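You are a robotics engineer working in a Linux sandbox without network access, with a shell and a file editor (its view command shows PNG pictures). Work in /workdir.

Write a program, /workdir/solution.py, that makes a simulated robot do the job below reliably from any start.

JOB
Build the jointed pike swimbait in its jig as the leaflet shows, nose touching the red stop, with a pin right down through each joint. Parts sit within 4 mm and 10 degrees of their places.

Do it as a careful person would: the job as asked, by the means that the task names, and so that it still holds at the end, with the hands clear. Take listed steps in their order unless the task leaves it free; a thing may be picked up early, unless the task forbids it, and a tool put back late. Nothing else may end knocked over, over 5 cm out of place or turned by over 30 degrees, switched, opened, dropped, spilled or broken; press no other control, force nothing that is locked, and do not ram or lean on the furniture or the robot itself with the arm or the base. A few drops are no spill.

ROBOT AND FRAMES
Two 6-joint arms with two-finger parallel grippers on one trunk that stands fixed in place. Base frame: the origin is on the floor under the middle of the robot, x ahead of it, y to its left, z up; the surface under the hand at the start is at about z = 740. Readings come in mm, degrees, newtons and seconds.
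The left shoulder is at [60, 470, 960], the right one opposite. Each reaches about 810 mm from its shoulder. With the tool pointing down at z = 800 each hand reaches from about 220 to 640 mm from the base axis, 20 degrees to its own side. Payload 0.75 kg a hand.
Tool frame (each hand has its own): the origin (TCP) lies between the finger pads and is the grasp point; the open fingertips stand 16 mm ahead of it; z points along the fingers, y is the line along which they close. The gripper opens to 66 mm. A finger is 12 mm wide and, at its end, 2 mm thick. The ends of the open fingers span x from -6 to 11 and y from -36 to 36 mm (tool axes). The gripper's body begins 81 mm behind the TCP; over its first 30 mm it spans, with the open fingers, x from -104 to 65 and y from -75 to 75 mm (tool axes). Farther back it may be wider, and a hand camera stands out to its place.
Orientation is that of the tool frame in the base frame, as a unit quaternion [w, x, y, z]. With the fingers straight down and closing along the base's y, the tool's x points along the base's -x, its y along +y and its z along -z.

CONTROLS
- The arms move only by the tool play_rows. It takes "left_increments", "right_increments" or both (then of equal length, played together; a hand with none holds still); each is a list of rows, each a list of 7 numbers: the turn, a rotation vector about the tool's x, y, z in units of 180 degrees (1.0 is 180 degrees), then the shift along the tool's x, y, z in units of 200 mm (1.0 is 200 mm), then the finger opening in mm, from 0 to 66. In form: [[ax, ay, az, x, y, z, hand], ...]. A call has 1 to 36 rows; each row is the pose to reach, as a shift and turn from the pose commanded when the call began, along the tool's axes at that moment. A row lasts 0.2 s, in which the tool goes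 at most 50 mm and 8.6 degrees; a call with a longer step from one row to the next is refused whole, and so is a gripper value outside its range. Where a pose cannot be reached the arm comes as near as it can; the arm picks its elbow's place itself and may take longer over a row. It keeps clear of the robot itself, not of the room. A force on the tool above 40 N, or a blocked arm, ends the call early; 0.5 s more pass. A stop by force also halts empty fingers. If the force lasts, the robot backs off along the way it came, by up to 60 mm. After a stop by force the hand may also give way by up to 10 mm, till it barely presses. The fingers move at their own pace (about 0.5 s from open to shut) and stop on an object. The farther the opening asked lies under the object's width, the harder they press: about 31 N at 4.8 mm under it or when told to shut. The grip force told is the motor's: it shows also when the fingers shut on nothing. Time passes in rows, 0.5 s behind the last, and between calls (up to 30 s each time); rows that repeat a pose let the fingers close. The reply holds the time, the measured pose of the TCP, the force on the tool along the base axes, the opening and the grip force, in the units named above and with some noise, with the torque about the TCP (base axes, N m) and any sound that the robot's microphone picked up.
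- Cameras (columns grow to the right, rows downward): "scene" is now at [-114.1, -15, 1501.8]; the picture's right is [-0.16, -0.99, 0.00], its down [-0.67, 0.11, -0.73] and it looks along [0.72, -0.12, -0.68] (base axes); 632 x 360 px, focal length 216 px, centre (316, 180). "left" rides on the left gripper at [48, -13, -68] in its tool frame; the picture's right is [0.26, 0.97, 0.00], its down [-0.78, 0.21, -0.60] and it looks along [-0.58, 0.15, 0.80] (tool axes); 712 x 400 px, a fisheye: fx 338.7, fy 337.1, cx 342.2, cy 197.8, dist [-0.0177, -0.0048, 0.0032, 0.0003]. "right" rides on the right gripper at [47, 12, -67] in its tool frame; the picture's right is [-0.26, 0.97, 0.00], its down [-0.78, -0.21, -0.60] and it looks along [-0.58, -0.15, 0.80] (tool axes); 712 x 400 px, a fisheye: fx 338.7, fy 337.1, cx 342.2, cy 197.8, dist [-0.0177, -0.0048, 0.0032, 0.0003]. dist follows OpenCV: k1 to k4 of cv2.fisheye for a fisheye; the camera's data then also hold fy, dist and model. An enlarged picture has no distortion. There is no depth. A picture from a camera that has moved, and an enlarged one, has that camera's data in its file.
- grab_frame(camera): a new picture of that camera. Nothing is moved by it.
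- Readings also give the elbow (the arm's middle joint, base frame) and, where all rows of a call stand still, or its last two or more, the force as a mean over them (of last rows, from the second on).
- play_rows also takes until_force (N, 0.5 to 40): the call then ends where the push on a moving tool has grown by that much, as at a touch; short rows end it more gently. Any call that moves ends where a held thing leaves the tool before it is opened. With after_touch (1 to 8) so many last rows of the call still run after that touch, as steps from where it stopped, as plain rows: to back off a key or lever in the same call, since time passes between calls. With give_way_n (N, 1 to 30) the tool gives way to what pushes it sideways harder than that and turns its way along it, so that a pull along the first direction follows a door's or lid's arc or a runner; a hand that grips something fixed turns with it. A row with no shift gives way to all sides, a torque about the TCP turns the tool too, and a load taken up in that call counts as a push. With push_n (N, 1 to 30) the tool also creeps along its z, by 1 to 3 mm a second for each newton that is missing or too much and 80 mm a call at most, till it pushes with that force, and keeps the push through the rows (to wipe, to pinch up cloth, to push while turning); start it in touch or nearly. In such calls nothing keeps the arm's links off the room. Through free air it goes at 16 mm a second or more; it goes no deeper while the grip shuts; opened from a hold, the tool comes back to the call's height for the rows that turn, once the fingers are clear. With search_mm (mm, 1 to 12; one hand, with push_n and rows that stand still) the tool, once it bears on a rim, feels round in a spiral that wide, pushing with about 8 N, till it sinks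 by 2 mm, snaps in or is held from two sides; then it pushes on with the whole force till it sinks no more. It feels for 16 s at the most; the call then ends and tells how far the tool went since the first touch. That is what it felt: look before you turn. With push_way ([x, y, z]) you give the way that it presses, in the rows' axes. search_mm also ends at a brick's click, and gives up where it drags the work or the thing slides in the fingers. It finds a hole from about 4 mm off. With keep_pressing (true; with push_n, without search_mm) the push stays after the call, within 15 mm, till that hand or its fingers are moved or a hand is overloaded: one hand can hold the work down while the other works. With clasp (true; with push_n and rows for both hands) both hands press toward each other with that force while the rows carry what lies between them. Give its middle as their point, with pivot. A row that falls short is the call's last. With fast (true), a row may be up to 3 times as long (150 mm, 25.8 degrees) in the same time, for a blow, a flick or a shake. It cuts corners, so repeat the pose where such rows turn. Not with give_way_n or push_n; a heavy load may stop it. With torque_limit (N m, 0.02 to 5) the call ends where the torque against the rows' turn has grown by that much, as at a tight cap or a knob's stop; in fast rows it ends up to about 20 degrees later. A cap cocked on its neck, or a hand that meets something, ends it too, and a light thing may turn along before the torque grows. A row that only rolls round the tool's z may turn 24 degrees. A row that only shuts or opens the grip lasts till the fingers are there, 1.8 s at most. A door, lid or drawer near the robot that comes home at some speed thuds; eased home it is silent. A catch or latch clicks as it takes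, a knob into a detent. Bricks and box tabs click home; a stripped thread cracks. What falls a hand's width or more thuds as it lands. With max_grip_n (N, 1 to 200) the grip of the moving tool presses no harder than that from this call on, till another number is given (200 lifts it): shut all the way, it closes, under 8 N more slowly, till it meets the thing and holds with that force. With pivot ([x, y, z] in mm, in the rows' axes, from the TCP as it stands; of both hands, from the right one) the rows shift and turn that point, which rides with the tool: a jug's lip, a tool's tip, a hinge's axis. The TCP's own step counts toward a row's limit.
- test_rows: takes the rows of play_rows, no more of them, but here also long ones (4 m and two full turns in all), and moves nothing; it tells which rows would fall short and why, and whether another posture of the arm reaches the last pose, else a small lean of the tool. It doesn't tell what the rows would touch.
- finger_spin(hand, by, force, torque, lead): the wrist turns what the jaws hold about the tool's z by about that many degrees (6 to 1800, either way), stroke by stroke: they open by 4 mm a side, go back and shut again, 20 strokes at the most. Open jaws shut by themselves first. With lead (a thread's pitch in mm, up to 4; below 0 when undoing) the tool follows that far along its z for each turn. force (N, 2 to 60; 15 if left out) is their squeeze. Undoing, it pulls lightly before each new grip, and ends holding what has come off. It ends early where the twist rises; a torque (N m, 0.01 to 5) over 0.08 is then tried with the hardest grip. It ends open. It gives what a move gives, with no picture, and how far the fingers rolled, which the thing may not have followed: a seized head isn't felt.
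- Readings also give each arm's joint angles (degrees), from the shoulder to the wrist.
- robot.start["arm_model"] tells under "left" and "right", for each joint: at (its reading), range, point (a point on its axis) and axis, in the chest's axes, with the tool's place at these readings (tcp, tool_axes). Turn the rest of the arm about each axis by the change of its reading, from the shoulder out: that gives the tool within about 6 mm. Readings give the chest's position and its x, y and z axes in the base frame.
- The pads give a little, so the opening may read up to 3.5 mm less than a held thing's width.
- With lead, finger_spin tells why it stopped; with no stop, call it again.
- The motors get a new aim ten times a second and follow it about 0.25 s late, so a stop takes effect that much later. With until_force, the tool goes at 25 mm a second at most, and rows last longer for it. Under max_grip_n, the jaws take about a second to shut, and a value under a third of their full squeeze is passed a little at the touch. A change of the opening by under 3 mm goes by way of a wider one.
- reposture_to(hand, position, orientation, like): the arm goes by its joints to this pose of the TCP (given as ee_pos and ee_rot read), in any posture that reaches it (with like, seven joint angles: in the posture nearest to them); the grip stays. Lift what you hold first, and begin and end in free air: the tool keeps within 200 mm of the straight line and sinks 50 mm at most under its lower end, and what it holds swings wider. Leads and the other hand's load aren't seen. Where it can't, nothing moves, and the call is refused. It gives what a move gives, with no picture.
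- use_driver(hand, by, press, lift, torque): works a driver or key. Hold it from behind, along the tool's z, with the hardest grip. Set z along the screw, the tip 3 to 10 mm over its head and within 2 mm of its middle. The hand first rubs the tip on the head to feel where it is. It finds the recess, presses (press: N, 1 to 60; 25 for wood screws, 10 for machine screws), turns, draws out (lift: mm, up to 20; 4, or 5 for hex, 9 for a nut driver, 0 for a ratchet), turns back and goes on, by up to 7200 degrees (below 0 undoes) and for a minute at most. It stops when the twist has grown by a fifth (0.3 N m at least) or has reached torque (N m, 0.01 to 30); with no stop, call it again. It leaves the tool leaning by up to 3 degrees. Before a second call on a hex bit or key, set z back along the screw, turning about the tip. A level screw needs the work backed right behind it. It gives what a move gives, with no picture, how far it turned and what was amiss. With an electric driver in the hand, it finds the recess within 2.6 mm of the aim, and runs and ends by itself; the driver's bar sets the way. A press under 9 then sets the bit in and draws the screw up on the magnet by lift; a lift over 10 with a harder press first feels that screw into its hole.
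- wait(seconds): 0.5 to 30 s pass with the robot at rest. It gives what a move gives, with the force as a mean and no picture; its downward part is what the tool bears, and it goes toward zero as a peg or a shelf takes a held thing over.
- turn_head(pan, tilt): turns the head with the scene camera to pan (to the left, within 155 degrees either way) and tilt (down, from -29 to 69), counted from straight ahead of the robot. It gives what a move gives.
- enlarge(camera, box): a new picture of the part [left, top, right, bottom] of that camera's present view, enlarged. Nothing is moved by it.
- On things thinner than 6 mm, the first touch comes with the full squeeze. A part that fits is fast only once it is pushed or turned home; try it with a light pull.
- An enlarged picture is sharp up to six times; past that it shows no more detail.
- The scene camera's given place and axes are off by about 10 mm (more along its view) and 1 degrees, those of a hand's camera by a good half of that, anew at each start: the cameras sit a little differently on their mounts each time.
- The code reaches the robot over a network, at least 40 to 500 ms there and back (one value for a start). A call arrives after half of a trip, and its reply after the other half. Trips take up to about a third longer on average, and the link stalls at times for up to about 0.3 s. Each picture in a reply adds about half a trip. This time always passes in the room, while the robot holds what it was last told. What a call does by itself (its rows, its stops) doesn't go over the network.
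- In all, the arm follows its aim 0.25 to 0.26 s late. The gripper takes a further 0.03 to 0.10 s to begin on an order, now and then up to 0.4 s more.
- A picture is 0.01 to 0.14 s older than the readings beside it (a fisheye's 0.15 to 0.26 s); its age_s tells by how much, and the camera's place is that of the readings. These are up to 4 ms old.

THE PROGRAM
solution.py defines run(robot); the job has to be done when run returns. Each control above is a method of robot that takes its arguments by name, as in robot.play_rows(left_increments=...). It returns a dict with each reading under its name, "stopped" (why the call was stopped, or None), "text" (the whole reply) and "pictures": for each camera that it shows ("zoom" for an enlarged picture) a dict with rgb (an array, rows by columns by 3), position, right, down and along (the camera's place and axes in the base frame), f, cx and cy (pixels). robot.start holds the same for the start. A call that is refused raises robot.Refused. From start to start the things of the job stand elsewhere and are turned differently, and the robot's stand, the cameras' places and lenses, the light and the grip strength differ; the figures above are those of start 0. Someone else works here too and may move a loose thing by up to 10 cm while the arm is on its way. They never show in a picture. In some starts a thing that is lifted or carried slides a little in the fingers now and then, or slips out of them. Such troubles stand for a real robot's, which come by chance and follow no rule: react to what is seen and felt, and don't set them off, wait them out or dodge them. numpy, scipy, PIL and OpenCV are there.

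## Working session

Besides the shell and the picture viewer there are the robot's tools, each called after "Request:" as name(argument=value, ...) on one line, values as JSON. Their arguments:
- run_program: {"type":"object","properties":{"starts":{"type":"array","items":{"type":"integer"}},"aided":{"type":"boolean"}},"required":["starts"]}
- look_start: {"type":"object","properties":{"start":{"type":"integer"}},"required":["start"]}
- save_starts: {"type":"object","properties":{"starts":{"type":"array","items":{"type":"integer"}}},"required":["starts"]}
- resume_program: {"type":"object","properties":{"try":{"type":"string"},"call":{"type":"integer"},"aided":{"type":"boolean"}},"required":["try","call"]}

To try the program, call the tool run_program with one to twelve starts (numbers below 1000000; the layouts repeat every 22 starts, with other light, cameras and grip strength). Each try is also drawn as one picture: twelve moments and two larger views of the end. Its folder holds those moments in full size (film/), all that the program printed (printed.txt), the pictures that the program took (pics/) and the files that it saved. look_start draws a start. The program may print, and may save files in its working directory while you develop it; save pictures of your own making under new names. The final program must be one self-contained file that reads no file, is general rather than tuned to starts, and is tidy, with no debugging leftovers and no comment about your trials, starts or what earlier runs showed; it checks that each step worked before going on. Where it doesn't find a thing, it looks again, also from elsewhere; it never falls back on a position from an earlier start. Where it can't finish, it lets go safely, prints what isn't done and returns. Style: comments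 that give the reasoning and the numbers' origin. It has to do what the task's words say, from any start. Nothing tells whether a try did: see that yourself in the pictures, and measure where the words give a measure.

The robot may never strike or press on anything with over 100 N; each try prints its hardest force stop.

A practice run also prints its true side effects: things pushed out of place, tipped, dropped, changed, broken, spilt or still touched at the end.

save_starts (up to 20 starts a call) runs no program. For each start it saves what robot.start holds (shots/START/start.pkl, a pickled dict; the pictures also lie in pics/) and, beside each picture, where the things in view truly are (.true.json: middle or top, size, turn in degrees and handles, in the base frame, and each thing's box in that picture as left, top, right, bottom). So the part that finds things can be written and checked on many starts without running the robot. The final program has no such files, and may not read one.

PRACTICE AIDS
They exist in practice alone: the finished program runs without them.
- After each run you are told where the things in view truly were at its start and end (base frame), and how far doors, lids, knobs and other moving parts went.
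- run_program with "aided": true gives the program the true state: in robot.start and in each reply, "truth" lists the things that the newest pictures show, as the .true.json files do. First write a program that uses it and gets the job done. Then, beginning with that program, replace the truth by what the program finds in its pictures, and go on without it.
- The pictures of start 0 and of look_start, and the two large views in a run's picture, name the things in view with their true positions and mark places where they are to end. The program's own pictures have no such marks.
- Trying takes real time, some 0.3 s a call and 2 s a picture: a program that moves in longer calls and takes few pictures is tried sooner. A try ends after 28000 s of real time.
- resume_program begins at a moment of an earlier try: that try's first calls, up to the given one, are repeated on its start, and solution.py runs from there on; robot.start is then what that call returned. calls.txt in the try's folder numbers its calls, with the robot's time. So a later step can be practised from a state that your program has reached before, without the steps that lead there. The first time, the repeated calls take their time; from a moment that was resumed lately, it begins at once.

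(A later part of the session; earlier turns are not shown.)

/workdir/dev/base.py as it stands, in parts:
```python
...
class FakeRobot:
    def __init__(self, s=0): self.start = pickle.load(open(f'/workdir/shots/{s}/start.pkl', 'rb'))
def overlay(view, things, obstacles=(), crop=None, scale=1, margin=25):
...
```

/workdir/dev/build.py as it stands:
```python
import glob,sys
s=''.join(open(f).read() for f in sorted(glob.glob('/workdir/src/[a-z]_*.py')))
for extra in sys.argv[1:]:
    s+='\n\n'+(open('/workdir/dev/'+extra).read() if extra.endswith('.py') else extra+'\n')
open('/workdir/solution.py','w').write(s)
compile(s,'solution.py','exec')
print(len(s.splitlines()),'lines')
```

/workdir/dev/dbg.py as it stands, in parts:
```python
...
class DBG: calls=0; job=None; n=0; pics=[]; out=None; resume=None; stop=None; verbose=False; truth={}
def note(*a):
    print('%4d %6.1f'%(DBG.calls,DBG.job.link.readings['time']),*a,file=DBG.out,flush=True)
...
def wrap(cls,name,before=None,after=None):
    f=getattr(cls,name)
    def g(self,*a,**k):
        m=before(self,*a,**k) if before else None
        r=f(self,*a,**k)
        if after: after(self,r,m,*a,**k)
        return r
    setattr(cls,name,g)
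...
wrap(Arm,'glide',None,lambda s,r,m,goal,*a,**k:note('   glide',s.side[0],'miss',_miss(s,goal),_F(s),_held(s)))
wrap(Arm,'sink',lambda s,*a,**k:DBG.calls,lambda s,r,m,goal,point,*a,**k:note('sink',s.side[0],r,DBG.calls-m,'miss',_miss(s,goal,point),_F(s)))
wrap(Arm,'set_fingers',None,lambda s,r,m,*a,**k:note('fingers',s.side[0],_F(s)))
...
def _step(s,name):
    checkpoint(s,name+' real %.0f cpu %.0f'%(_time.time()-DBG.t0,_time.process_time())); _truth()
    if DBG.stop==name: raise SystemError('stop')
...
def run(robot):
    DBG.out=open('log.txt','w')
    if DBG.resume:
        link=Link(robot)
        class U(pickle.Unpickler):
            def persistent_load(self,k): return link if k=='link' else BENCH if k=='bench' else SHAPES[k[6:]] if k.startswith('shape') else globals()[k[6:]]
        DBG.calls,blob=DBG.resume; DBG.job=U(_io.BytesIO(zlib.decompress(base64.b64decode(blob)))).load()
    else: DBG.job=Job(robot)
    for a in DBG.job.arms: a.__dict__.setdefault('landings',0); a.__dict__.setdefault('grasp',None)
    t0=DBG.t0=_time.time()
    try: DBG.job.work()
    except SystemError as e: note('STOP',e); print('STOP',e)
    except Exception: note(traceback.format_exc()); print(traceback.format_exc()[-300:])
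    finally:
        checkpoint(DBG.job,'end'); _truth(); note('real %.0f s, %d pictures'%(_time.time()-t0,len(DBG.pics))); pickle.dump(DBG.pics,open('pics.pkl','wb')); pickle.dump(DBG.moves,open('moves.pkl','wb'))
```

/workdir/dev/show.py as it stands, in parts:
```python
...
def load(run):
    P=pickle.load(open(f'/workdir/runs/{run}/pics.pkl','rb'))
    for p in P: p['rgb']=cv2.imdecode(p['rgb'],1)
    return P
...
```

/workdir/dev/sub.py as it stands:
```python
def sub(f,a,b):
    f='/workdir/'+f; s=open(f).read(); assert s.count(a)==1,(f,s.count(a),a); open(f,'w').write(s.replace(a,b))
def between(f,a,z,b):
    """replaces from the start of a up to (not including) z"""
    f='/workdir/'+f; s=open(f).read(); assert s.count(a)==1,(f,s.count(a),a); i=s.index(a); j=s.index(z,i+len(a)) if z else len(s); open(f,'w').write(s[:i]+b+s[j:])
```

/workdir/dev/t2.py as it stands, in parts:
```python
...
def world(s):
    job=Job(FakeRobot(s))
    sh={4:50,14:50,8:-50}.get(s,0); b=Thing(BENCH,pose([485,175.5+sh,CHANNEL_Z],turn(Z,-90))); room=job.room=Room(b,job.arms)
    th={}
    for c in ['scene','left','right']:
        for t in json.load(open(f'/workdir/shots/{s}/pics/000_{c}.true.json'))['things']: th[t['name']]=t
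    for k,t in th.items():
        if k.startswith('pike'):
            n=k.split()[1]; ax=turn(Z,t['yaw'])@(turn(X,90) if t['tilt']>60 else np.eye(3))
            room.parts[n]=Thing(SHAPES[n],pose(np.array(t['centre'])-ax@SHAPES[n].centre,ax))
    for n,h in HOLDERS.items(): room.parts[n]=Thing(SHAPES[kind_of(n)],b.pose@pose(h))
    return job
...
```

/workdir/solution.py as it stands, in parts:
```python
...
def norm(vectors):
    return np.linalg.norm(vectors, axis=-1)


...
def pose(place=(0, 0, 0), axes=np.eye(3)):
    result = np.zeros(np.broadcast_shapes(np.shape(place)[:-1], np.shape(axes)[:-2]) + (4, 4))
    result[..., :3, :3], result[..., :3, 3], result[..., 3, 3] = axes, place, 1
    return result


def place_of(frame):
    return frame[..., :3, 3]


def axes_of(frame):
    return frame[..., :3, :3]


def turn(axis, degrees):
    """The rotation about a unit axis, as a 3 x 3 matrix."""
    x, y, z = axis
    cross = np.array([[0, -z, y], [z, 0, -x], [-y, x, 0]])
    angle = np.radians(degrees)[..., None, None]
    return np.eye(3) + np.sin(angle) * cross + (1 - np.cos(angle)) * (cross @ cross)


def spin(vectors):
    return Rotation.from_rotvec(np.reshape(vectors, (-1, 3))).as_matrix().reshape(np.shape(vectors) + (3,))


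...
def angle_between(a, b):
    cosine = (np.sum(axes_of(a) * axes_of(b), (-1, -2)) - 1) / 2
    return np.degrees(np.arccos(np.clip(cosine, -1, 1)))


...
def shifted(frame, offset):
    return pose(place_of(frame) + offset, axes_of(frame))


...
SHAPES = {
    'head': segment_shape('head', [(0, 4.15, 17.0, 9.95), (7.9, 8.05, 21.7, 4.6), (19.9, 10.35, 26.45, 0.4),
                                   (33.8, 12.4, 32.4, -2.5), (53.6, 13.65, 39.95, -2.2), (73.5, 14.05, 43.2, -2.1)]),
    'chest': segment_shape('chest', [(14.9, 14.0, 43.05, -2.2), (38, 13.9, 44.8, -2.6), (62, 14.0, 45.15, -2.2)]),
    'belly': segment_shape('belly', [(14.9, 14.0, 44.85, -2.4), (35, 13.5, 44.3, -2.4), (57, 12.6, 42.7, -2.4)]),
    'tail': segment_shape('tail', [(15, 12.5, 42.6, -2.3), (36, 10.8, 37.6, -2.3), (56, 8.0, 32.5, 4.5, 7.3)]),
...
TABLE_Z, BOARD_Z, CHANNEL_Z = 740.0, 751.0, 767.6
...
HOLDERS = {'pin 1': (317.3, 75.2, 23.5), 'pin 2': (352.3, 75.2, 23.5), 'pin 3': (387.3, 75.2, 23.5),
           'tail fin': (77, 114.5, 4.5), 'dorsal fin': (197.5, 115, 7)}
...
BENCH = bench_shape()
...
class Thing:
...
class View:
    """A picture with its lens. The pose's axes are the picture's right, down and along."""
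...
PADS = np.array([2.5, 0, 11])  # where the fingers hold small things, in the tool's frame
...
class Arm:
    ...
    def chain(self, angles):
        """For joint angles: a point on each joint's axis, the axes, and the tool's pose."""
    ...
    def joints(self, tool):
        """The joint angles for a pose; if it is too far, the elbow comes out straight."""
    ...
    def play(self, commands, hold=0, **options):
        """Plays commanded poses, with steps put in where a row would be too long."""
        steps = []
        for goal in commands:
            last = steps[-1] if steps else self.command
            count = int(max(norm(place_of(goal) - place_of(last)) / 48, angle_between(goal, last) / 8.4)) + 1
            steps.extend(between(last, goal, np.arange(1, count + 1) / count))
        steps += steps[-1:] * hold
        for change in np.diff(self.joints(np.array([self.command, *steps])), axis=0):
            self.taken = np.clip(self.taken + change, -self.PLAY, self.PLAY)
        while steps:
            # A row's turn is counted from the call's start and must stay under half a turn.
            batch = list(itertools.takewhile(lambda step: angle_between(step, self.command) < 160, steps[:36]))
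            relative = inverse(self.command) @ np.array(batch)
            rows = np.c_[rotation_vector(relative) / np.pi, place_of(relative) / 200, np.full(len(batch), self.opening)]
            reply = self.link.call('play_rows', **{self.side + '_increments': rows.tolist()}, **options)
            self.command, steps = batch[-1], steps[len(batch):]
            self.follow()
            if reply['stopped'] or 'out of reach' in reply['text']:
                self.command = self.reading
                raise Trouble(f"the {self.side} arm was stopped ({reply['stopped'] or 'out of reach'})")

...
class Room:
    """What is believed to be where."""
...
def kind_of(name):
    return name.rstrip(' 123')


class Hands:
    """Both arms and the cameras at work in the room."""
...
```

```bash
cd /workdir && python3 - <<'EOF'
exec(open('/workdir/dev/sub.py').read())
sub('dev/dbg.py',"lambda s,r,m,goal,point,*a,**k:note('sink'","lambda s,r,m,goal,point=PADS,*a,**k:note('sink'")
EOF
cat > dev/mock.py <<'EOF'
"""python3 dev/mock.py starts... : runs solution.py (dbg build) on a kinematic mock with vision stubbed"""
import sys,os,pickle,json,time
src=open('/workdir/solution.py').read()
exec(compile(src,'solution.py','exec'))
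def truth(s):
    th={}
    for c in ['scene','left','right']:
        for t in json.load(open(f'/workdir/shots/{s}/pics/000_{c}.true.json'))['things']: th[t['name']]=t
    return th
class Mock:
    Refused=RuntimeError
    def __init__(m,s):
        m.start=pickle.load(open(f'/workdir/shots/{s}/start.pkl','rb')); m.r={k:v for k,v in m.start.items() if k!='pictures'}; m.cmd={}; m.t=0; m.w=20; m.rng=np.random.default_rng(s)
        for side in('left','right'):
            w,x,y,z=m.r[side+'_ee_rot']; m.cmd[side]=pose(m.r[side+'_ee_pos'],Rotation.from_quat([x,y,z,w]).as_matrix())
    def reply(m,**k): return dict(m.r,time=m.t,stopped=None,text='',**k)
    def play_rows(m,**k):
        for side in('left','right'):
            rows=k.get(side+'_increments')
            if rows:
                rows=np.array(rows); assert len(rows)<=36 and np.isfinite(rows).all()
                P=m.cmd[side]@pose(rows[:,3:6]*200,spin(rows[:,:3]*np.pi)); Q=np.concatenate([m.cmd[side][None],P])
                assert norm(np.diff(place_of(Q),axis=0)).max()<50 and angle_between(Q[1:],Q[:-1]).max()<8.6
                arm=DBG.job.arms[side=='right']; q=arm.joints(P[-1]); m.cmd[side]=P[-1]
                R=arm.chain(q-arm.SAG*q[1]-arm.taken)[2]; R=shifted(R,m.rng.normal(0,.3,3))
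                x,y,z,w=Rotation.from_matrix(axes_of(R)).as_quat(); m.r[side+'_ee_pos']=list(place_of(R)); m.r[side+'_ee_rot']=[w,x,y,z]
                if rows[-1,6]>0: m.r[side+'_width']=rows[-1,6]
                elif m.r[side+'_width']>m.w+8: m.r[side+'_width']=m.w-.7
                m.t+=.2*len(rows)+.7
        return m.reply()
    def turn_head(m,**k): return m.reply()
    def wait(m,**k): return m.reply()
    def grab_frame(m,camera,box=None):
        p=dict(m.start['pictures'][camera]); p['rgb']=p['rgb'][:8,:8]; return m.reply(pictures={camera:p})
    enlarge=grab_frame
def find_room(self):
    sh={4:50,14:50,8:-50}.get(S,0); b=Thing(BENCH,pose([485,175.5+sh,CHANNEL_Z],turn(Z,-90))); self.room=Room(b,self.arms)
    for k,t in truth(S).items():
        if k.startswith('pike'):
            n=k.split()[1]; ax=turn(Z,t['yaw'])@(turn(X,90) if t['tilt']>60 else np.eye(3))
            self.room.parts[n]=Thing(SHAPES[n],pose(np.array(t['centre'])-ax@SHAPES[n].centre,ax))
    for n,h in HOLDERS.items(): self.room.parts[n]=Thing(SHAPES[kind_of(n)],b.pose@pose(h))
Hands.find_room=find_room; Hands.survey=lambda s,*a,**k:None
def fit(*a,**k): pass
def slide(*a,**k): return np.eye(4),1.0
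def match(*a,**k): return .9
View.match=lambda *a,**k:(.9,200)
Arm.find_mount=lambda *a:True
Arm.is_placed=lambda *a:True
Arm.learn=lambda s,v:None
wrap(Hands,'take',lambda s,n,arm,g,*a,**k:setattr(s.link.robot,'w',g.width))
if os.path.exists('/workdir/dev/mock_extra.py'): exec(open('/workdir/dev/mock_extra.py').read())
for S in map(int,sys.argv[1:]):
    os.makedirs(f'/tmp/mock/{S}',exist_ok=True); os.chdir(f'/tmp/mock/{S}'); DBG.calls=0; DBG.pics=[]; DBG.moves=[]; t0=time.time()
    R=Mock(S); run(R); print('start',S,'built',len(DBG.job.built),'calls',DBG.calls,'sim %.0f'%R.t,'cpu %.0f'%(time.time()-t0),flush=True)
EOF
python3 dev/build.py dbg.py; (timeout 560 python3 dev/mock.py 0 2 4 6 8 10 12 14 16 18 > /tmp/m1.txt 2>&1 & timeout 560 python3 dev/mock.py 1 3 5 7 9 11 13 15 17 19 > /tmp/m2.txt 2>&1; wait); cat /tmp/m1.txt /tmp/m2.txt | cut -c1-200
```

```text
1968 lines
start 0 built 9 calls 337 sim 492 cpu 9
start 2 built 9 calls 357 sim 504 cpu 17
start 4 built 9 calls 315 sim 418 cpu 7
no free way for the left arm
start 6 built 9 calls 361 sim 511 cpu 15
start 8 built 9 calls 350 sim 500 cpu 15
start 10 built 9 calls 360 sim 508 cpu 16
start 12 built 9 calls 336 sim 462 cpu 10
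start 14 built 9 calls 311 sim 427 cpu 8
start 16 built 9 calls 335 sim 472 cpu 9
start 18 built 9 calls 378 sim 544 cpu 21
start 1 built 9 calls 347 sim 480 cpu 9
start 3 built 9 calls 334 sim 458 cpu 9
start 5 built 9 calls 330 sim 449 cpu 9
start 7 built 9 calls 348 sim 482 cpu 16
start 9 built 9 calls 371 sim 520 cpu 25
start 11 built 9 calls 338 sim 476 cpu 10
start 13 built 9 calls 348 sim 494 cpu 10
start 15 built 9 calls 357 sim 507 cpu 10
start 17 built 9 calls 337 sim 485 cpu 10
start 19 built 9 calls 335 sim 466 cpu 10
```

```bash
cd /workdir && grep -B6 -A6 TROUBLE /tmp/mock/6/log.txt | cut -c1-170
```

```text
  33   66.0 settle l True 2 miss [ 0.2 -0.1 -0.2] F[-0.4 -0.1  0.1] w39.6 g0
  34   67.3    glide l miss [-0.4  0.  -0.3] F[-0.4 -0.1  0.1] w39.6 g0  held [-141.7   -9.2   55.1] r[ 110.4   29.6 -110.4]
  35   68.4 fingers l F[-0.4 -0.1  0.1] w39.6 g0
  37   70.4 fingers l F[-0.4 -0.1  0.1] w56.3 g0
  38   72.1    glide l miss [ 0.5 -0.3  0.9] F[-0.4 -0.1  0.1] w56.3 g0 
  38   72.1 take head left at [47.  0. 22.] tilt 50 camera up
  38   72.1 TROUBLE no free way for the left arm
  39   74.2    glide l miss [0.5 0.6 0.8] F[-0.4 -0.1  0.1] w66.0 g0 
  39   74.2 === CHECKPOINT head real 7 cpu 40
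  39   74.2 take head left at [47.  0. 22.] tilt 50 camera up
  41   83.6 travel l [-169.   -25.2   70.1] r[-147.5  -39.5  -68.8] miss [ 0.3  0.4 -0.5] q [  1.  21. 127. -87.  42. -44.] F[-0.4 -0.1  0.1] w66.0 g0
  42   83.6    align pic 9 reach 60 score 0.82 moved [ 0.  0.  0.  0. -0.  0.]
  42   83.6 track head pics [9] 0.90 [-141.3   -9.2   56.9] r[ 110.4   29.6 -110.4] moved [ 0.  0.  0.  0. -0.  0.]
```

Request:
run_program(starts=[0,1,4,8], aided=true)

```text
start 0: the program ran to its end; ended at 890 s after 559 calls; force stops 0; side effects: none; picture: runs/025_start0/film.png
truly, at the start (base frame, mm): pike head middle [379.0, 300.0, 761.0], turned -109.0 degrees; pike chest segment middle [467.0, 223.0, 773.0], turned -5.0 degrees; pike belly segment middle [389.0, 1.0, 762.0], turned -178.0 degrees; pike tail segment middle [585.0, 369.0, 772.0], turned 75.0 degrees; hinge pin middle [559.0, -139.0, 772.0], turned -90.0 degrees; hinge pin middle [559.0, -209.0, 772.0], turned -90.0 degrees; tail fin middle [600.0, 72.0, 774.0], turned -90.0 degrees; dorsal fin middle [600.0, -22.0, 779.0], turned -90.0 degrees; swimbait jig middle [485.0, 47.0, 771.0], turned -90.0 degrees; swimbait board middle [530.0, 50.0, 756.0], turned -90.0 degrees; black lead middle [521.0, -415.0, 742.0]
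truly, at the end (base frame, mm): pike head middle [477.0, 139.0, 790.0], turned -89.0 degrees; pike chest segment middle [478.0, 84.0, 791.0], turned -88.0 degrees; pike belly segment middle [481.0, 37.0, 791.0], turned -88.0 degrees; pike tail segment middle [482.0, -8.0, 790.0], turned -92.0 degrees; hinge pin middle [478.0, 109.0, 794.0], turned -10.0 degrees; hinge pin middle [480.0, 59.0, 794.0], turned -9.0 degrees; hinge pin middle [482.0, 15.0, 794.0], turned -113.0 degrees; tail fin middle [480.0, -55.0, 793.0], turned -93.0 degrees; dorsal fin middle [481.0, -10.0, 815.0], turned -92.0 degrees; yellow lead middle [520.0, 515.0, 742.0]; yellow lead middle [520.0, -500.0, 742.0]; black lead middle [521.0, 600.0, 742.0]; black lead middle [521.0, -415.0, 742.0]; yellow plug middle [648.0, -520.0, 747.0], turned -90.0 degrees; yellow plug middle [648.0, -480.0, 747.0], turned -90.0 degrees

start 1: the program ran to its end; ended at 698 s after 488 calls; force stops 1, the hardest at 40 N; side effects: none; picture: runs/025_start1/film.png
truly, at the start (base frame, mm): pike head middle [455.0, 333.0, 772.0], turned -76.0 degrees; pike chest segment middle [609.0, 330.0, 773.0], turned -9.0 degrees; pike belly segment middle [442.0, -223.0, 773.0], turned 150.0 degrees; pike tail segment middle [519.0, 341.0, 772.0], turned -115.0 degrees; tail fin middle [600.0, 72.0, 774.0], turned -90.0 degrees; swimbait jig middle [485.0, 47.0, 771.0], turned -90.0 degrees; swimbait board middle [530.0, 50.0, 756.0], turned -90.0 degrees; black lead middle [521.0, -415.0, 742.0]; yellow lead middle [520.0, -500.0, 742.0]; black plug middle [646.0, -395.0, 747.0], turned -90.0 degrees; black plug middle [646.0, -435.0, 747.0], turned -90.0 degrees
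truly, at the end (base frame, mm): pike head middle [473.0, 135.0, 790.0], turned -91.0 degrees; pike chest segment middle [473.0, 80.0, 791.0], turned -91.0 degrees; pike belly segment middle [473.0, 32.0, 791.0], turned -88.0 degrees; pike tail segment middle [473.0, -14.0, 790.0], turned -93.0 degrees; hinge pin middle [473.0, 104.0, 794.0], turned -12.0 degrees; hinge pin middle [472.0, 55.0, 794.0], turned -11.0 degrees; hinge pin middle [474.0, 10.0, 794.0], turned -14.0 degrees; tail fin middle [472.0, -61.0, 794.0], turned -91.0 degrees; dorsal fin middle [473.0, -16.0, 815.0], turned -92.0 degrees; yellow lead middle [520.0, 515.0, 742.0]; yellow lead middle [520.0, -500.0, 742.0]; black lead middle [521.0, 600.0, 742.0]; black lead middle [521.0, -415.0, 742.0]; yellow plug middle [648.0, 535.0, 747.0], turned -90.0 degrees; yellow plug middle [648.0, 495.0, 747.0], turned -90.0 degrees; yellow plug middle [648.0, -520.0, 747.0], turned -90.0 degrees
the right arm was stopped (stopped in row 4 (right hand): the force on the tool passed its limit at 40 N (the readings are from after the stop); the commanded pose is now the measured one)

start 4: the program ran to its end; ended at 170 s after 118 calls; force stops 0; side effects: none; picture: runs/025_start4/film.png
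truly, at the start (base frame, mm): pike head middle [387.0, 75.0, 765.0], turned -167.0 degrees; pike chest segment middle [562.0, 203.0, 773.0], turned 66.0 degrees; pike belly segment middle [373.0, 193.0, 762.0], turned -39.0 degrees; pike tail segment middle [500.0, 429.0, 772.0], turned -30.0 degrees; hinge pin middle [559.0, -89.0, 772.0], turned -90.0 degrees; hinge pin middle [559.0, -124.0, 772.0], turned -90.0 degrees; hinge pin middle [559.0, -159.0, 772.0], turned -90.0 degrees; tail fin middle [600.0, 122.0, 774.0], turned -90.0 degrees; dorsal fin middle [600.0, 28.0, 779.0], turned -90.0 degrees; swimbait jig middle [485.0, 97.0, 771.0], turned -90.0 degrees; swimbait board middle [530.0, 100.0, 756.0], turned -90.0 degrees; black lead middle [521.0, -365.0, 742.0]
truly, at the end (base frame, mm): pike head middle [484.0, 189.0, 790.0], turned -90.0 degrees; pike chest segment middle [483.0, 133.0, 791.0], turned -90.0 degrees; pike belly segment middle [373.0, 193.0, 762.0], turned -39.0 degrees; pike tail segment middle [500.0, 429.0, 772.0], turned -30.0 degrees; hinge pin middle [559.0, -89.0, 772.0], turned -90.0 degrees; hinge pin middle [559.0, -124.0, 772.0], turned -90.0 degrees; hinge pin middle [559.0, -159.0, 772.0], turned -90.0 degrees; tail fin middle [600.0, 122.0, 774.0], turned -90.0 degrees; dorsal fin middle [600.0, 28.0, 779.0], turned -90.0 degrees; yellow lead middle [520.0, 565.0, 742.0]; yellow lead middle [520.0, -450.0, 742.0]; black lead middle [521.0, 650.0, 742.0]; black lead middle [521.0, -365.0, 742.0]; yellow plug middle [648.0, 545.0, 747.0], turned -90.0 degrees; yellow plug middle [648.0, 585.0, 747.0], turned -90.0 degrees; black plug middle [646.0, 630.0, 747.0], turned -90.0 degrees
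the left arm was stopped (stopped in row 1 (left hand): the held thing left the tool; the commanded pose is now the measured one)
the pin 1 is nowhere to be seen
the pin 1 is nowhere to be seen
the pin 1 is nowhere to be seen

start 8: the program ran to its end; ended at 675 s after 509 calls; force stops 1, the hardest at 40 N; side effects: none; picture: runs/025_start8/film.png
truly, at the start (base frame, mm): pike head middle [385.0, 85.0, 761.0], turned -127.0 degrees; pike chest segment middle [478.0, 366.0, 766.0], turned -71.0 degrees; pike belly segment middle [385.0, -34.0, 766.0], turned 5.0 degrees; pike tail segment middle [625.0, 121.0, 772.0], turned 125.0 degrees; hinge pin middle [559.0, -189.0, 772.0], turned -90.0 degrees; hinge pin middle [559.0, -224.0, 772.0], turned -90.0 degrees; tail fin middle [600.0, 22.0, 774.0], turned -90.0 degrees; dorsal fin middle [600.0, -72.0, 779.0], turned -90.0 degrees; swimbait jig middle [485.0, -3.0, 771.0], turned -90.0 degrees; swimbait board middle [530.0, 0.0, 756.0], turned -90.0 degrees; black lead middle [521.0, -465.0, 742.0]; yellow lead middle [520.0, -550.0, 742.0]; black plug middle [646.0, -445.0, 747.0], turned -90.0 degrees
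truly, at the end (base frame, mm): pike head middle [402.0, 0.0, 790.0], turned -96.0 degrees; pike chest segment middle [396.0, -56.0, 791.0], turned -96.0 degrees; pike belly segment middle [393.0, -103.0, 791.0], turned -94.0 degrees; pike tail segment middle [390.0, -147.0, 790.0], turned -94.0 degrees; hinge pin middle [399.0, -30.0, 794.0], turned -17.0 degrees; hinge pin middle [394.0, -80.0, 794.0], turned -24.0 degrees; hinge pin middle [391.0, -125.0, 794.0], turned -4.0 degrees; tail fin middle [488.0, -93.0, 770.0], turned -91.0 degrees; dorsal fin middle [502.0, -172.0, 779.0], turned -96.0 degrees; black lead middle [515.0, -480.0, 742.0]; yellow lead middle [520.0, -550.0, 742.0]; black lead middle [521.0, 550.0, 742.0]; yellow lead middle [520.0, 465.0, 742.0]; black plug middle [631.0, -445.0, 748.0], turned -78.0 degrees; yellow plug middle [648.0, -530.0, 747.0], turned -90.0 degrees; black plug middle [645.0, -485.0, 748.0], turned -90.0 degrees
the right arm was stopped (stopped in row 4 (right hand): the arm was blocked; the commanded pose is now the measured one)
the right arm was stopped (stopped in row 5 (right hand): the force on the tool passed its limit at 40 N (the readings are from after the stop); the commanded pose is now the measured one)
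the dorsal fin is nowhere to be seen
the dorsal fin is nowhere to be seen
```

```bash
cd /workdir; for s in 0 1; do echo "#### $s"; grep "CHECKP\|TROUBLE\|HOME\|SIGHT\|land\|NOT T\|REPLY\|track \(pin\|.*fin\)" runs/025_start$s/log.txt | cut -c1-165 | sed 's/host \[.*\] \[/[/; s/  */ /g; s/F\[.*//' ; tail -2 runs/025_start$s/log.txt | cut -c1-420; done
```

```text
#### 0
 22 48.6 === CHECKPOINT head real 58 cpu 9
 54 94.3 HOME head misfit 1.4 [ 1.3 -1. 0.4] r[-0.7 0.5 -0.9]
 68 112.4 HOME head misfit 1.6 [ 0.7 -2.8 0.5] r[0.1 0.5 2.3]
 82 129.7 HOME head misfit 1.1 [ 0.6 -1.6 0.5] r[ 0.3 0.5 -0.2]
 82 129.7 === CHECKPOINT chest real 146 cpu 12
 114 183.2 HOME chest misfit 2.3 [-0.1 -1.8 0.4] r[ 0.3 0.4 -0. ] [62.1 0.1 0.1] r[-0.8 -0. -0.6]
 128 201.2 HOME chest misfit 1.4 [-0.2 -1.9 0.4] r[-0.1 0.5 -0.1] [61.9 -0.9 0.2] r[-0.9 0.1 -0.4]
 128 201.2 === CHECKPOINT pin 1 real 221 cpu 15
 130 206.0 track pin 1 pics [30] 0.78 [315.8 76.3 23.5] r[-2.5 -2. 0.1] moved [ 0.2 0.7 0. -2. 2.4 0.1]
 132 208.1 track pin 1 pics [31] 0.75 [315.8 76.9 23.7] r[-2.8 -2. 0.1] moved [0.5 0.1 0.2 0. 0.4 0. ]
 148 234.4 SIGHT pin 1 [34, 35] tip [-4.2 2.4 26.5] axis [ 5.1 -1.3] ['0.00', '0.82', '0.84', '0.86']
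 153 246.4 land r True 5 miss [ 0.4 0.5 -0.9] 
 155 246.4 SIGHT pin 1 [36, 37] tip [-0.5 0.6 2.1] axis [ 3.5 -0.6] ['0.83', '0.82', '0.80', '0.83']
 166 260.3 track pin 1 pics [38] 0.71 [67.1 -1.5 46.2] r[-1.1 -0.1 -0.5] moved [ 0. 0.1 0.1 -0.6 0.6 0. ]
 166 260.3 === CHECKPOINT belly real 286 cpu 18
 200 318.1 HOME belly misfit 1.0 [ 0.2 -0.7 0.2] r[-0.4 0.5 0.2] [63.5 0.1 0.1] r[-0.3 -0.3 0.9] [114.3 1.6 -0. ] r[-0.5 -0. 1.1]
 200 318.1 === CHECKPOINT pin 2 real 348 cpu 20
 203 328.3 track pin 2 pics [44] 0.75 [350.3 74.5 23.5] r[ 1.1 -2.9 0.1] moved [-0.3 0.9 -0. -2.9 -1.1 0.1]
 206 331.5 track pin 2 pics [45] 0.75 [350.4 74.7 23.5] r[ 0.9 -3.5 0. ] moved [ 0.1 -0.2 0. -0.6 0.2 -0. ]
 222 360.1 SIGHT pin 2 [48, 49] tip [-2.8 2.5 25.4] axis [ 0.2 -0.1] ['0.00', '0.83', '0.77', '0.76']
 229 374.4 land r True 7 miss [-0.2 0.5 -0.2] 
 231 374.4 SIGHT pin 2 [50, 51] tip [-2.8 0.6 1.9] axis [3.3 0.8] ['0.90', '0.92', '0.76', '0.75']
 236 386.0 land r True 5 miss [ 0.4 0.1 -0. ] 
 238 386.0 SIGHT pin 2 [52, 53] tip [-0.8 1.2 3. ] axis [0.4 0.7] ['0.87', '0.90', '0.78', '0.75']
 247 403.6 land r True 9 miss [0.1 0.6 0.4] 
 249 403.6 SIGHT pin 2 [54, 55] tip [-1. 1.5 3.1] axis [-0.2 0.8] ['0.89', '0.88', '0.78', '0.76']
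 251 409.1 land r True 2 miss [0.3 0.2 0. ] 
 253 409.1 SIGHT pin 2 [56, 57] tip [0.2 0.3 2.5] axis [-0. 1.2] ['0.92', '0.89', '0.79', '0.77']
 264 422.7 track pin 2 pics [58] 0.65 [119. -1.3 47.7] r[ 0. -0.6 0.4] moved [-0. -0. -0. 0. -0.3 -0. ]
 264 422.7 === CHECKPOINT tail real 465 cpu 27
 304 482.0 HOME tail misfit 0.9 [ 0.2 -1.8 -0.5] r[ 0.1 -0.1 0.4] [62.7 -0.8 0.6] r[ 0.4 -0.6 0.1] [113. -1.1 1. ] r[-0.8 -0.5 0.8] [157.4 -1.5 0. ] r[-2
 304 482.0 === CHECKPOINT pin 3 real 533 cpu 30
 306 487.5 track pin 3 pics [64] 0.76 [384.9 73.3 23.4] r[ 2.6 -3.5 -0. ] moved [-0.9 1.1 0. -3.5 -2.6 -0. ]
 308 489.6 track pin 3 pics [65] 0.75 [384.9 73.4 23.4] r[ 2.8 -3.8 -0.1] moved [ 0.1 -0.1 -0. -0.2 -0.1 -0. ]
 334 526.2 SIGHT pin 3 [68, 69] tip [-9.9 2.6 26.7] axis [ 8.7 -1.5] ['0.00', '0.90', '0.84', '0.73']
 340 538.8 land r True 6 miss [ 0. -0.4 0.1] 
 342 538.8 SIGHT pin 3 [70, 71] tip [ 6.9 -1. 5. ] axis [-8.8 2.3] ['0.84', '0.79', '0.83', '0.71']
 357 569.3 land r True 15 miss [0.3 0.5 0.5] 
 359 569.3 SIGHT pin 3 [72, 73] tip [-1.1 3.2 3.3] axis [ 0.8 -2.7] ['0.78', '0.89', '0.76', '0.57']
 365 580.7 land r True 6 miss [ 0.4 0.6 -0.3] 
 367 580.7 SIGHT pin 3 [74, 75] tip [0.7 0.5 1.5] axis [-1.7 1.3] ['0.84', '0.74', '0.76', '0.80']
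 374 593.5 land r True 4 miss [-0.2 -0.3 0.4] 
 376 593.5 SIGHT pin 3 [76, 77] tip [-2.6 -3.6 5.6] axis [-0.2 5.3] ['0.86', '0.87', '0.76', '0.81']
 379 601.6 land r True 3 miss [-0.7 -0.1 0.8] 
 381 601.6 SIGHT pin 3 [78, 79] tip [-0.9 -0.6 4.4] axis [0.1 1. ] ['0.86', '0.86', '0.78', '0.75']
 385 610.8 land r True 4 miss [ 0.2 -0.4 0.6] 
 387 610.8 SIGHT pin 3 [80, 81] tip [-0. -0.3 3.4] axis [0.2 1. ] ['0.86', '0.79', '0.79', '0.74']
 399 625.8 track pin 3 pics [82] 0.69 [163.6 -1.8 47.5] r[ 0.3 0.6 -0.8] moved [-0. -0.1 -0.1 1. -0.6 -0. ]
 399 625.8 === CHECKPOINT tail fin real 694 cpu 40
 401 633.8 track tail fin pics [83] 0.80 [ 75.6 114.7 4.4] r[0.6 0.4 0.9] moved [ 0.6 1.4 -0.3 0.4 -0.6 0.9]
 403 635.9 track tail fin pics [84] 0.80 [ 74.7 114.6 4.1] r[ 0.9 -0.3 0.7] moved [-0.2 0.8 0.1 -0.7 -0.3 -0.2]
 415 660.3 track tail fin pics [86] 0.62 [149.6 -22.6 108.6] r[ 0.8 -1. -1. ] moved [-0.3 0.3 0.2 -0.9 -0.5 -0.4]
 417 662.7 track tail fin pics [87] 0.74 [150.8 -22.6 108.4] r[-1.4 -1.3 -0.5] moved [ 0.2 -1.2 -0. -0.2 2.2 0.4]
 431 683.2 SIGHT tail fin [90, 91] tip [ 3.1 -0.3 30. ] axis [-8.1 0.2] ['0.30', '0.77', '0.77', '0.41']
 434 692.3 land r True 3 miss [0.1 0.1 0.5] 
 436 692.3 SIGHT tail fin [92, 93] tip [-3.2 -2. 1.9] axis [-8.8 0.1] ['0.70', '0.79', '0.58', '0.65']
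 442 705.1 land r True 6 miss [0.3 0.3 0.9] 
 444 705.1 SIGHT tail fin [94, 95] tip [0.4 1.2 4.3] axis [-1.4 1. ] ['0.74', '0.69', '0.70', '0.59']
 456 729.7 land r True 12 miss [0.3 0.6 0.5] 
 458 729.7 SIGHT tail fin [96, 97] tip [0.2 0.3 3.4] axis [-1.1 0.1] ['0.75', '0.69', '0.69', '0.60']
 472 747.4 track tail fin pics [98] 0.85 [206.1 -0.4 22.4] r[ 2.3 -0.4 -2.1] moved [ 0. 0.9 -0.3 0.8 -2.9 -0.5]
 472 747.4 === CHECKPOINT dorsal fin real 824 cpu 54
 474 750.4 track dorsal fin pics [99] 0.86 [197.1 115.6 7.1] r[0.6 0.4 0.3] moved [ 0.6 0.4 0.1 0.4 -0.6 0.3]
 476 752.6 track dorsal fin pics [100] 0.83 [196.9 115.5 7.1] r[0.3 0.1 0.3] moved [-0.2 0.2 0. -0.2 0.3 -0. ]
 494 785.6 SIGHT dorsal fin [103, 104] tip [-2.8 1.6 43.7] axis [2. 1.3] ['0.72', '0.72', '0.73', '0.64']
 497 794.9 land r True 3 miss [-0.7 -0.4 0. ] 
 499 794.9 SIGHT dorsal fin [105, 106] tip [-0.8 -0.2 1.1] axis [-0.8 1.6] ['0.70', '0.80', '0.73', '0.66']
 516 827.6 land r False 13 miss [-1.1 0.9 4.6] 
 518 827.6 SIGHT dorsal fin [107, 108] tip [-0.3 1.6 8.6] axis [-1. -0.9] ['0.72', '0.81', '0.75', '0.67']
 522 835.4 land r True 4 miss [-0.4 0.6 -0.1] 
 524 835.4 SIGHT dorsal fin [109, 110] tip [-0.9 -0.4 1.8] axis [-0. 2.] ['0.71', '0.80', '0.74', '0.69']
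 536 850.5 track dorsal fin pics [111] 0.79 [187.7 0.4 43.5] r[-1. 1.3 -0.8] moved [-0.2 -0.3 1.4 1.6 0.5 0.7]
 556 876.2 HOME tail misfit 0.4 [-0.3 -2.3 -0.5] r[-0.4 -0.2 0.8] [63.3 -0.6 -0.2] r[-0.9 -0.5 0. ] [112.9 2.5 0.6] r[ 0.3 -0.3 0.1] [158.3 2.2 0. ] r[ 0
 559 890.1 === CHECKPOINT end
 559  890.1 TRUTH head [38 -3 21] y1 t0; chest seg [92 -2 22] y2 t0; belly seg [140   1  22] y2 t0; tail segm [184   2  21] y-2 t1; tail fin [232   0  24] y-3 t6; dorsal fi [186   1  46] y-2 t1; hinge pin [68 -2 25] y80 t0; hinge pin [118   0  25] y81 t0; hinge pin [162   2  25] y-23 t0;
 559  890.1 real 989 s, 115 pictures
#### 1
 22 46.8 === CHECKPOINT head real 54 cpu 9
 48 80.6 HOME head misfit 2.2 [ 1.8 2.3 -0. ] r[ 0. 0.2 -3.1]
 63 102.0 HOME head misfit 1.0 [ 0.9 -0.4 0.6] r[0.6 0.5 0.3]
 63 102.0 === CHECKPOINT chest real 114 cpu 12
 96 143.5 HOME chest misfit 3.0 [ 0.8 -1.1 0.6] r[-0.5 0.4 -0.1] [63.4 2.1 -0.1] r[ 0.5 -0.1 -0.2]
 111 165.4 HOME chest misfit 1.9 [ 0.1 -0.6 0.7] r[ 0. 0.6 -1. ] [62.5 0. 0.2] r[ 0.1 0. -0.2]
 125 181.6 HOME chest misfit 0.4 [-0.2 -0.7 0.7] r[-0.2 0.7 -0.9] [62.1 -1.5 0.2] r[-0.4 0. -1. ]
 125 181.6 === CHECKPOINT pin 1 real 202 cpu 16
 127 186.2 track pin 1 pics [30] 0.74 [316.2 76.5 23.6] r[-2.3 -1.4 0. ] moved [ 0.4 0.6 0.1 -1.4 2.3 0. ]
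 129 188.0 track pin 1 pics [31] 0.75 [316. 76.9 24. ] r[-2.4 -1.5 0. ] moved [ 0.4 0.1 0.4 -0.1 0. 0. ]
 144 212.2 SIGHT pin 1 [34, 35] tip [-1.7 3.7 24.2] axis [ 3.6 -0.9] ['0.00', '0.83', '0.81', '0.81']
 156 237.4 land r False 12 miss [-0.4 2.3 7.6] 
 158 237.4 SIGHT pin 1 [36, 37] tip [-3.2 3.3 11.2] axis [ 3.9 -0.6] ['0.69', '0.79', '0.75', '0.77']
 162 244.1 land r True 4 miss [-0. 0.6 -1. ] 
 164 244.1 SIGHT pin 1 [38, 39] tip [-0. 0.3 1.8] axis [1.7 1.1] ['0.82', '0.80', '0.73', '0.79']
 174 255.4 track pin 1 pics [40] 0.73 [67. -0.5 46.1] r[-2.4 -1.1 -0.1] moved [ 0.1 0.2 0.3 -1.6 0.6 0. ]
 174 255.4 === CHECKPOINT belly real 285 cpu 20
 215 310.4 HOME belly misfit 0.5 [-1.4 -2.1 -0. ] r[-1.7 0.5 -0.7] [65.1 -1.6 0.7] r[ 0.4 -0.4 -0. ] [115.5 -0.8 0.1] r[ 1.5 -0.1 0.1]
 215 310.4 === CHECKPOINT pin 2 real 342 cpu 22
 217 315.3 track pin 2 pics [46] 0.82 [351.5 75.8 23.5] r[-1. -1. -0.1] moved [ 0.2 0.4 -0. -1. 1. -0.1]
 219 317.2 track pin 2 pics [47] 0.81 [352. 76.4 23.7] r[-1.5 -0.8 -0.1] moved [ 0.4 -0.4 0.3 0.2 0.5 -0. ]
 232 332.0 SIGHT pin 2 [50, 51] tip [-0.1 2.8 22.1] axis [ 2.3 -2.8] ['0.68', '0.85', '0.76', '0.57']
 237 343.4 land r True 5 miss [ 0.3 -0.7 -1. ] 
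 239 343.4 SIGHT pin 2 [52, 53] tip [ 0.4 -0.7 1.5] axis [ 1.7 -1.1] ['0.80', '0.84', '0.77', '0.63']
 250 355.9 track pin 2 pics [54] 0.70 [119.6 -2. 48. ] r[-0.9 -1. -0.2] moved [ 0. 0. 0. -0.7 0.6 0. ]
 250 355.9 === CHECKPOINT tail real 400 cpu 26
 284 406.2 HOME tail misfit 0.7 [ 0.7 -4. 0. ] r[0.1 0.1 1. ] [63.3 -1. 1.2] r[ 0.3 -0.3 -0.5] [113.7 -1.1 0.6] r[ 0.5 -0.4 -0.4] [158.7 -2.7 0. ] r[-0.7 
 284 406.2 === CHECKPOINT pin 3 real 458 cpu 29
 286 410.4 track pin 3 pics [60] 0.81 [386.4 75.3 23.4] r[-0.5 -1.3 -0. ] moved [-0.1 0.4 -0.1 -1.3 0.5 -0. ]
 288 412.3 track pin 3 pics [61] 0.76 [386.7 76. 23.5] r[-1.1 -1.1 -0.1] moved [ 0.5 -0.2 0.1 0.2 0.5 -0.1]
 308 438.8 SIGHT pin 3 [64, 65] tip [ 1.5 -0.4 23.8] axis [ 2.4 -3.5] ['0.50', '0.77', '0.82', '0.83']
 314 450.2 land r True 6 miss [0. 0.4 0.5] 
 316 450.2 SIGHT pin 3 [66, 67] tip [-1.5 0.6 3.4] axis [-0.1 -0.8] ['0.50', '0.71', '0.83', '0.80']
 318 455.6 land r True 2 miss [ 0.3 -0.1 0.7] 
 320 455.6 SIGHT pin 3 [68, 69] tip [ 0.5 -0.1 2.8] axis [-0.5 -1.3] ['0.50', '0.76', '0.82', '0.79']
 331 468.5 track pin 3 pics [70] 0.71 [166.3 -3.3 47.2] r[0.8 0.4 0.2] moved [ 0. 0. -0.3 0.4 0.4 0.1]
 331 468.5 === CHECKPOINT tail fin real 537 cpu 36
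 333 474.2 track tail fin pics [71] 0.79 [ 76.7 115. 3.4] r[-0.1 -1.8 -0.2] moved [ 0.4 0.3 -0.2 -1.8 0.1 -0.2]
 335 476.1 track tail fin pics [72] 0.77 [ 74.5 114.3 4.3] r[ 1. -0.6 0.9] moved [-0.2 2.2 0.2 1.3 -1. 1.1]
 361 512.4 track tail fin pics [74] 0.53 [171.3 -28.2 107. ] r[ 1.6 -0.2 -0.9] moved [-0.7 -2. -0.4 -0.5 -0.7 -1.4]
 363 514.4 track tail fin pics [75] 0.48 [172.3 -30.1 106.6] r[-0.5 -1.5 0.4] moved [-1.3 -1.1 0.2 -1.2 2.1 1.3]
 376 532.6 SIGHT tail fin [78, 79] tip [ 3.1 1.9 25.5] axis [-12.8 -1.9] ['0.64', '0.84', '0.78', '0.58']
 384 548.7 land r True 8 miss [ 0.5 -0.2 0.8] 
 386 548.7 SIGHT tail fin [80, 81] tip [ 1.4 -0.1 2.5] axis [ 0.1 -2.3] ['0.77', '0.80', '0.82', '0.70']
 389 554.6 land r True 3 miss [ 0.1 0. -0.9] 
 391 554.6 SIGHT tail fin [82, 83] tip [0. 0.3 2.2] axis [ 0.8 -1.7] ['0.78', '0.81', '0.81', '0.70']
 404 569.0 track tail fin pics [84] 0.86 [208.1 -1.8 22.4] r[4.9 1.4 0.3] moved [-0. 1.1 1. 0.6 -2.9 1. ]
 404 569.0 === CHECKPOINT dorsal fin real 654 cpu 48
 407 576.5 track dorsal fin pics [85] 0.83 [197.2 115.2 7.3] r[-0.1 -0.2 -0.6] moved [ 0.2 0.3 0.3 -0.2 0.1 -0.6]
 409 578.4 track dorsal fin pics [86] 0.81 [197.7 115. 7.1] r[ 0. 0.2 -0.8] moved [-0.2 -0.5 -0.3 0.4 -0.2 -0.2]
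 417 589.9 REPLY play_rows stopped in row 4 (right hand): the force on the tool passed its limit at 40 N (the readings are from after the stop); the commanded pose 
 417 589.9 TROUBLE the right arm was stopped (stopped in row 4 (right hand): the force on the tool passed its limit at 40 N (the readings are from after the stop); 
 418 591.9 === CHECKPOINT dorsal fin real 678 cpu 48
 426 606.7 SIGHT dorsal fin [89, 90] tip [-5.4 14.8 43.5] axis [ 4.5 -2.7] ['0.60', '0.68', '0.64', '0.56']
 436 626.6 land r True 10 miss [-0.6 -0.1 1. ] 
 438 626.6 SIGHT dorsal fin [91, 92] tip [0.5 1.7 2.8] axis [-0.2 -3.2] ['0.56', '0.75', '0.69', '0.86']
 445 640.0 land r True 7 miss [-0.1 -0.4 0.4] 
 447 640.0 SIGHT dorsal fin [93, 94] tip [-0.1 1.1 3.2] axis [ 1.2 -0.3] ['0.61', '0.73', '0.82', '0.87']
 457 656.6 land r True 10 miss [-0.1 0.1 0.2] 
 459 656.6 SIGHT dorsal fin [95, 96] tip [-0.4 0.3 3. ] axis [ 0.7 -0.3] ['0.59', '0.71', '0.82', '0.88']
 472 671.6 track dorsal fin pics [97] 0.82 [189.5 1.1 42.9] r[0. 1.8 2.9] moved [0.1 0.3 0.5 0.5 0.4 0.5]
 487 693.2 HOME tail misfit 0.3 [-0.2 -4.1 0.1] r[ 0.9 -0.1 2.2] [63.9 -1.9 1.4] r[1.1 0.5 1.3] [114. -1.4 1.3] r[2.5 0.3 4.1] [159.5 1.7 0.1] r[ 0.6 0.
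 488 698.4 === CHECKPOINT end
 488  698.4 TRUTH head [38  0 21] y0 t0; chest seg [92  0 22] y0 t0; belly seg [140   0  22] y3 t0; tail segm [186   0  21] y-2 t0; tail fin [234  -1  25] y0 t5; dorsal fi [188   0  46] y-1 t0; hinge pin [68  0 25] y79 t0; hinge pin [118  -1  25] y80 t0; hinge pin [162   1  25] y77 t0;
 488  698.4 real 795 s, 101 pictures
```

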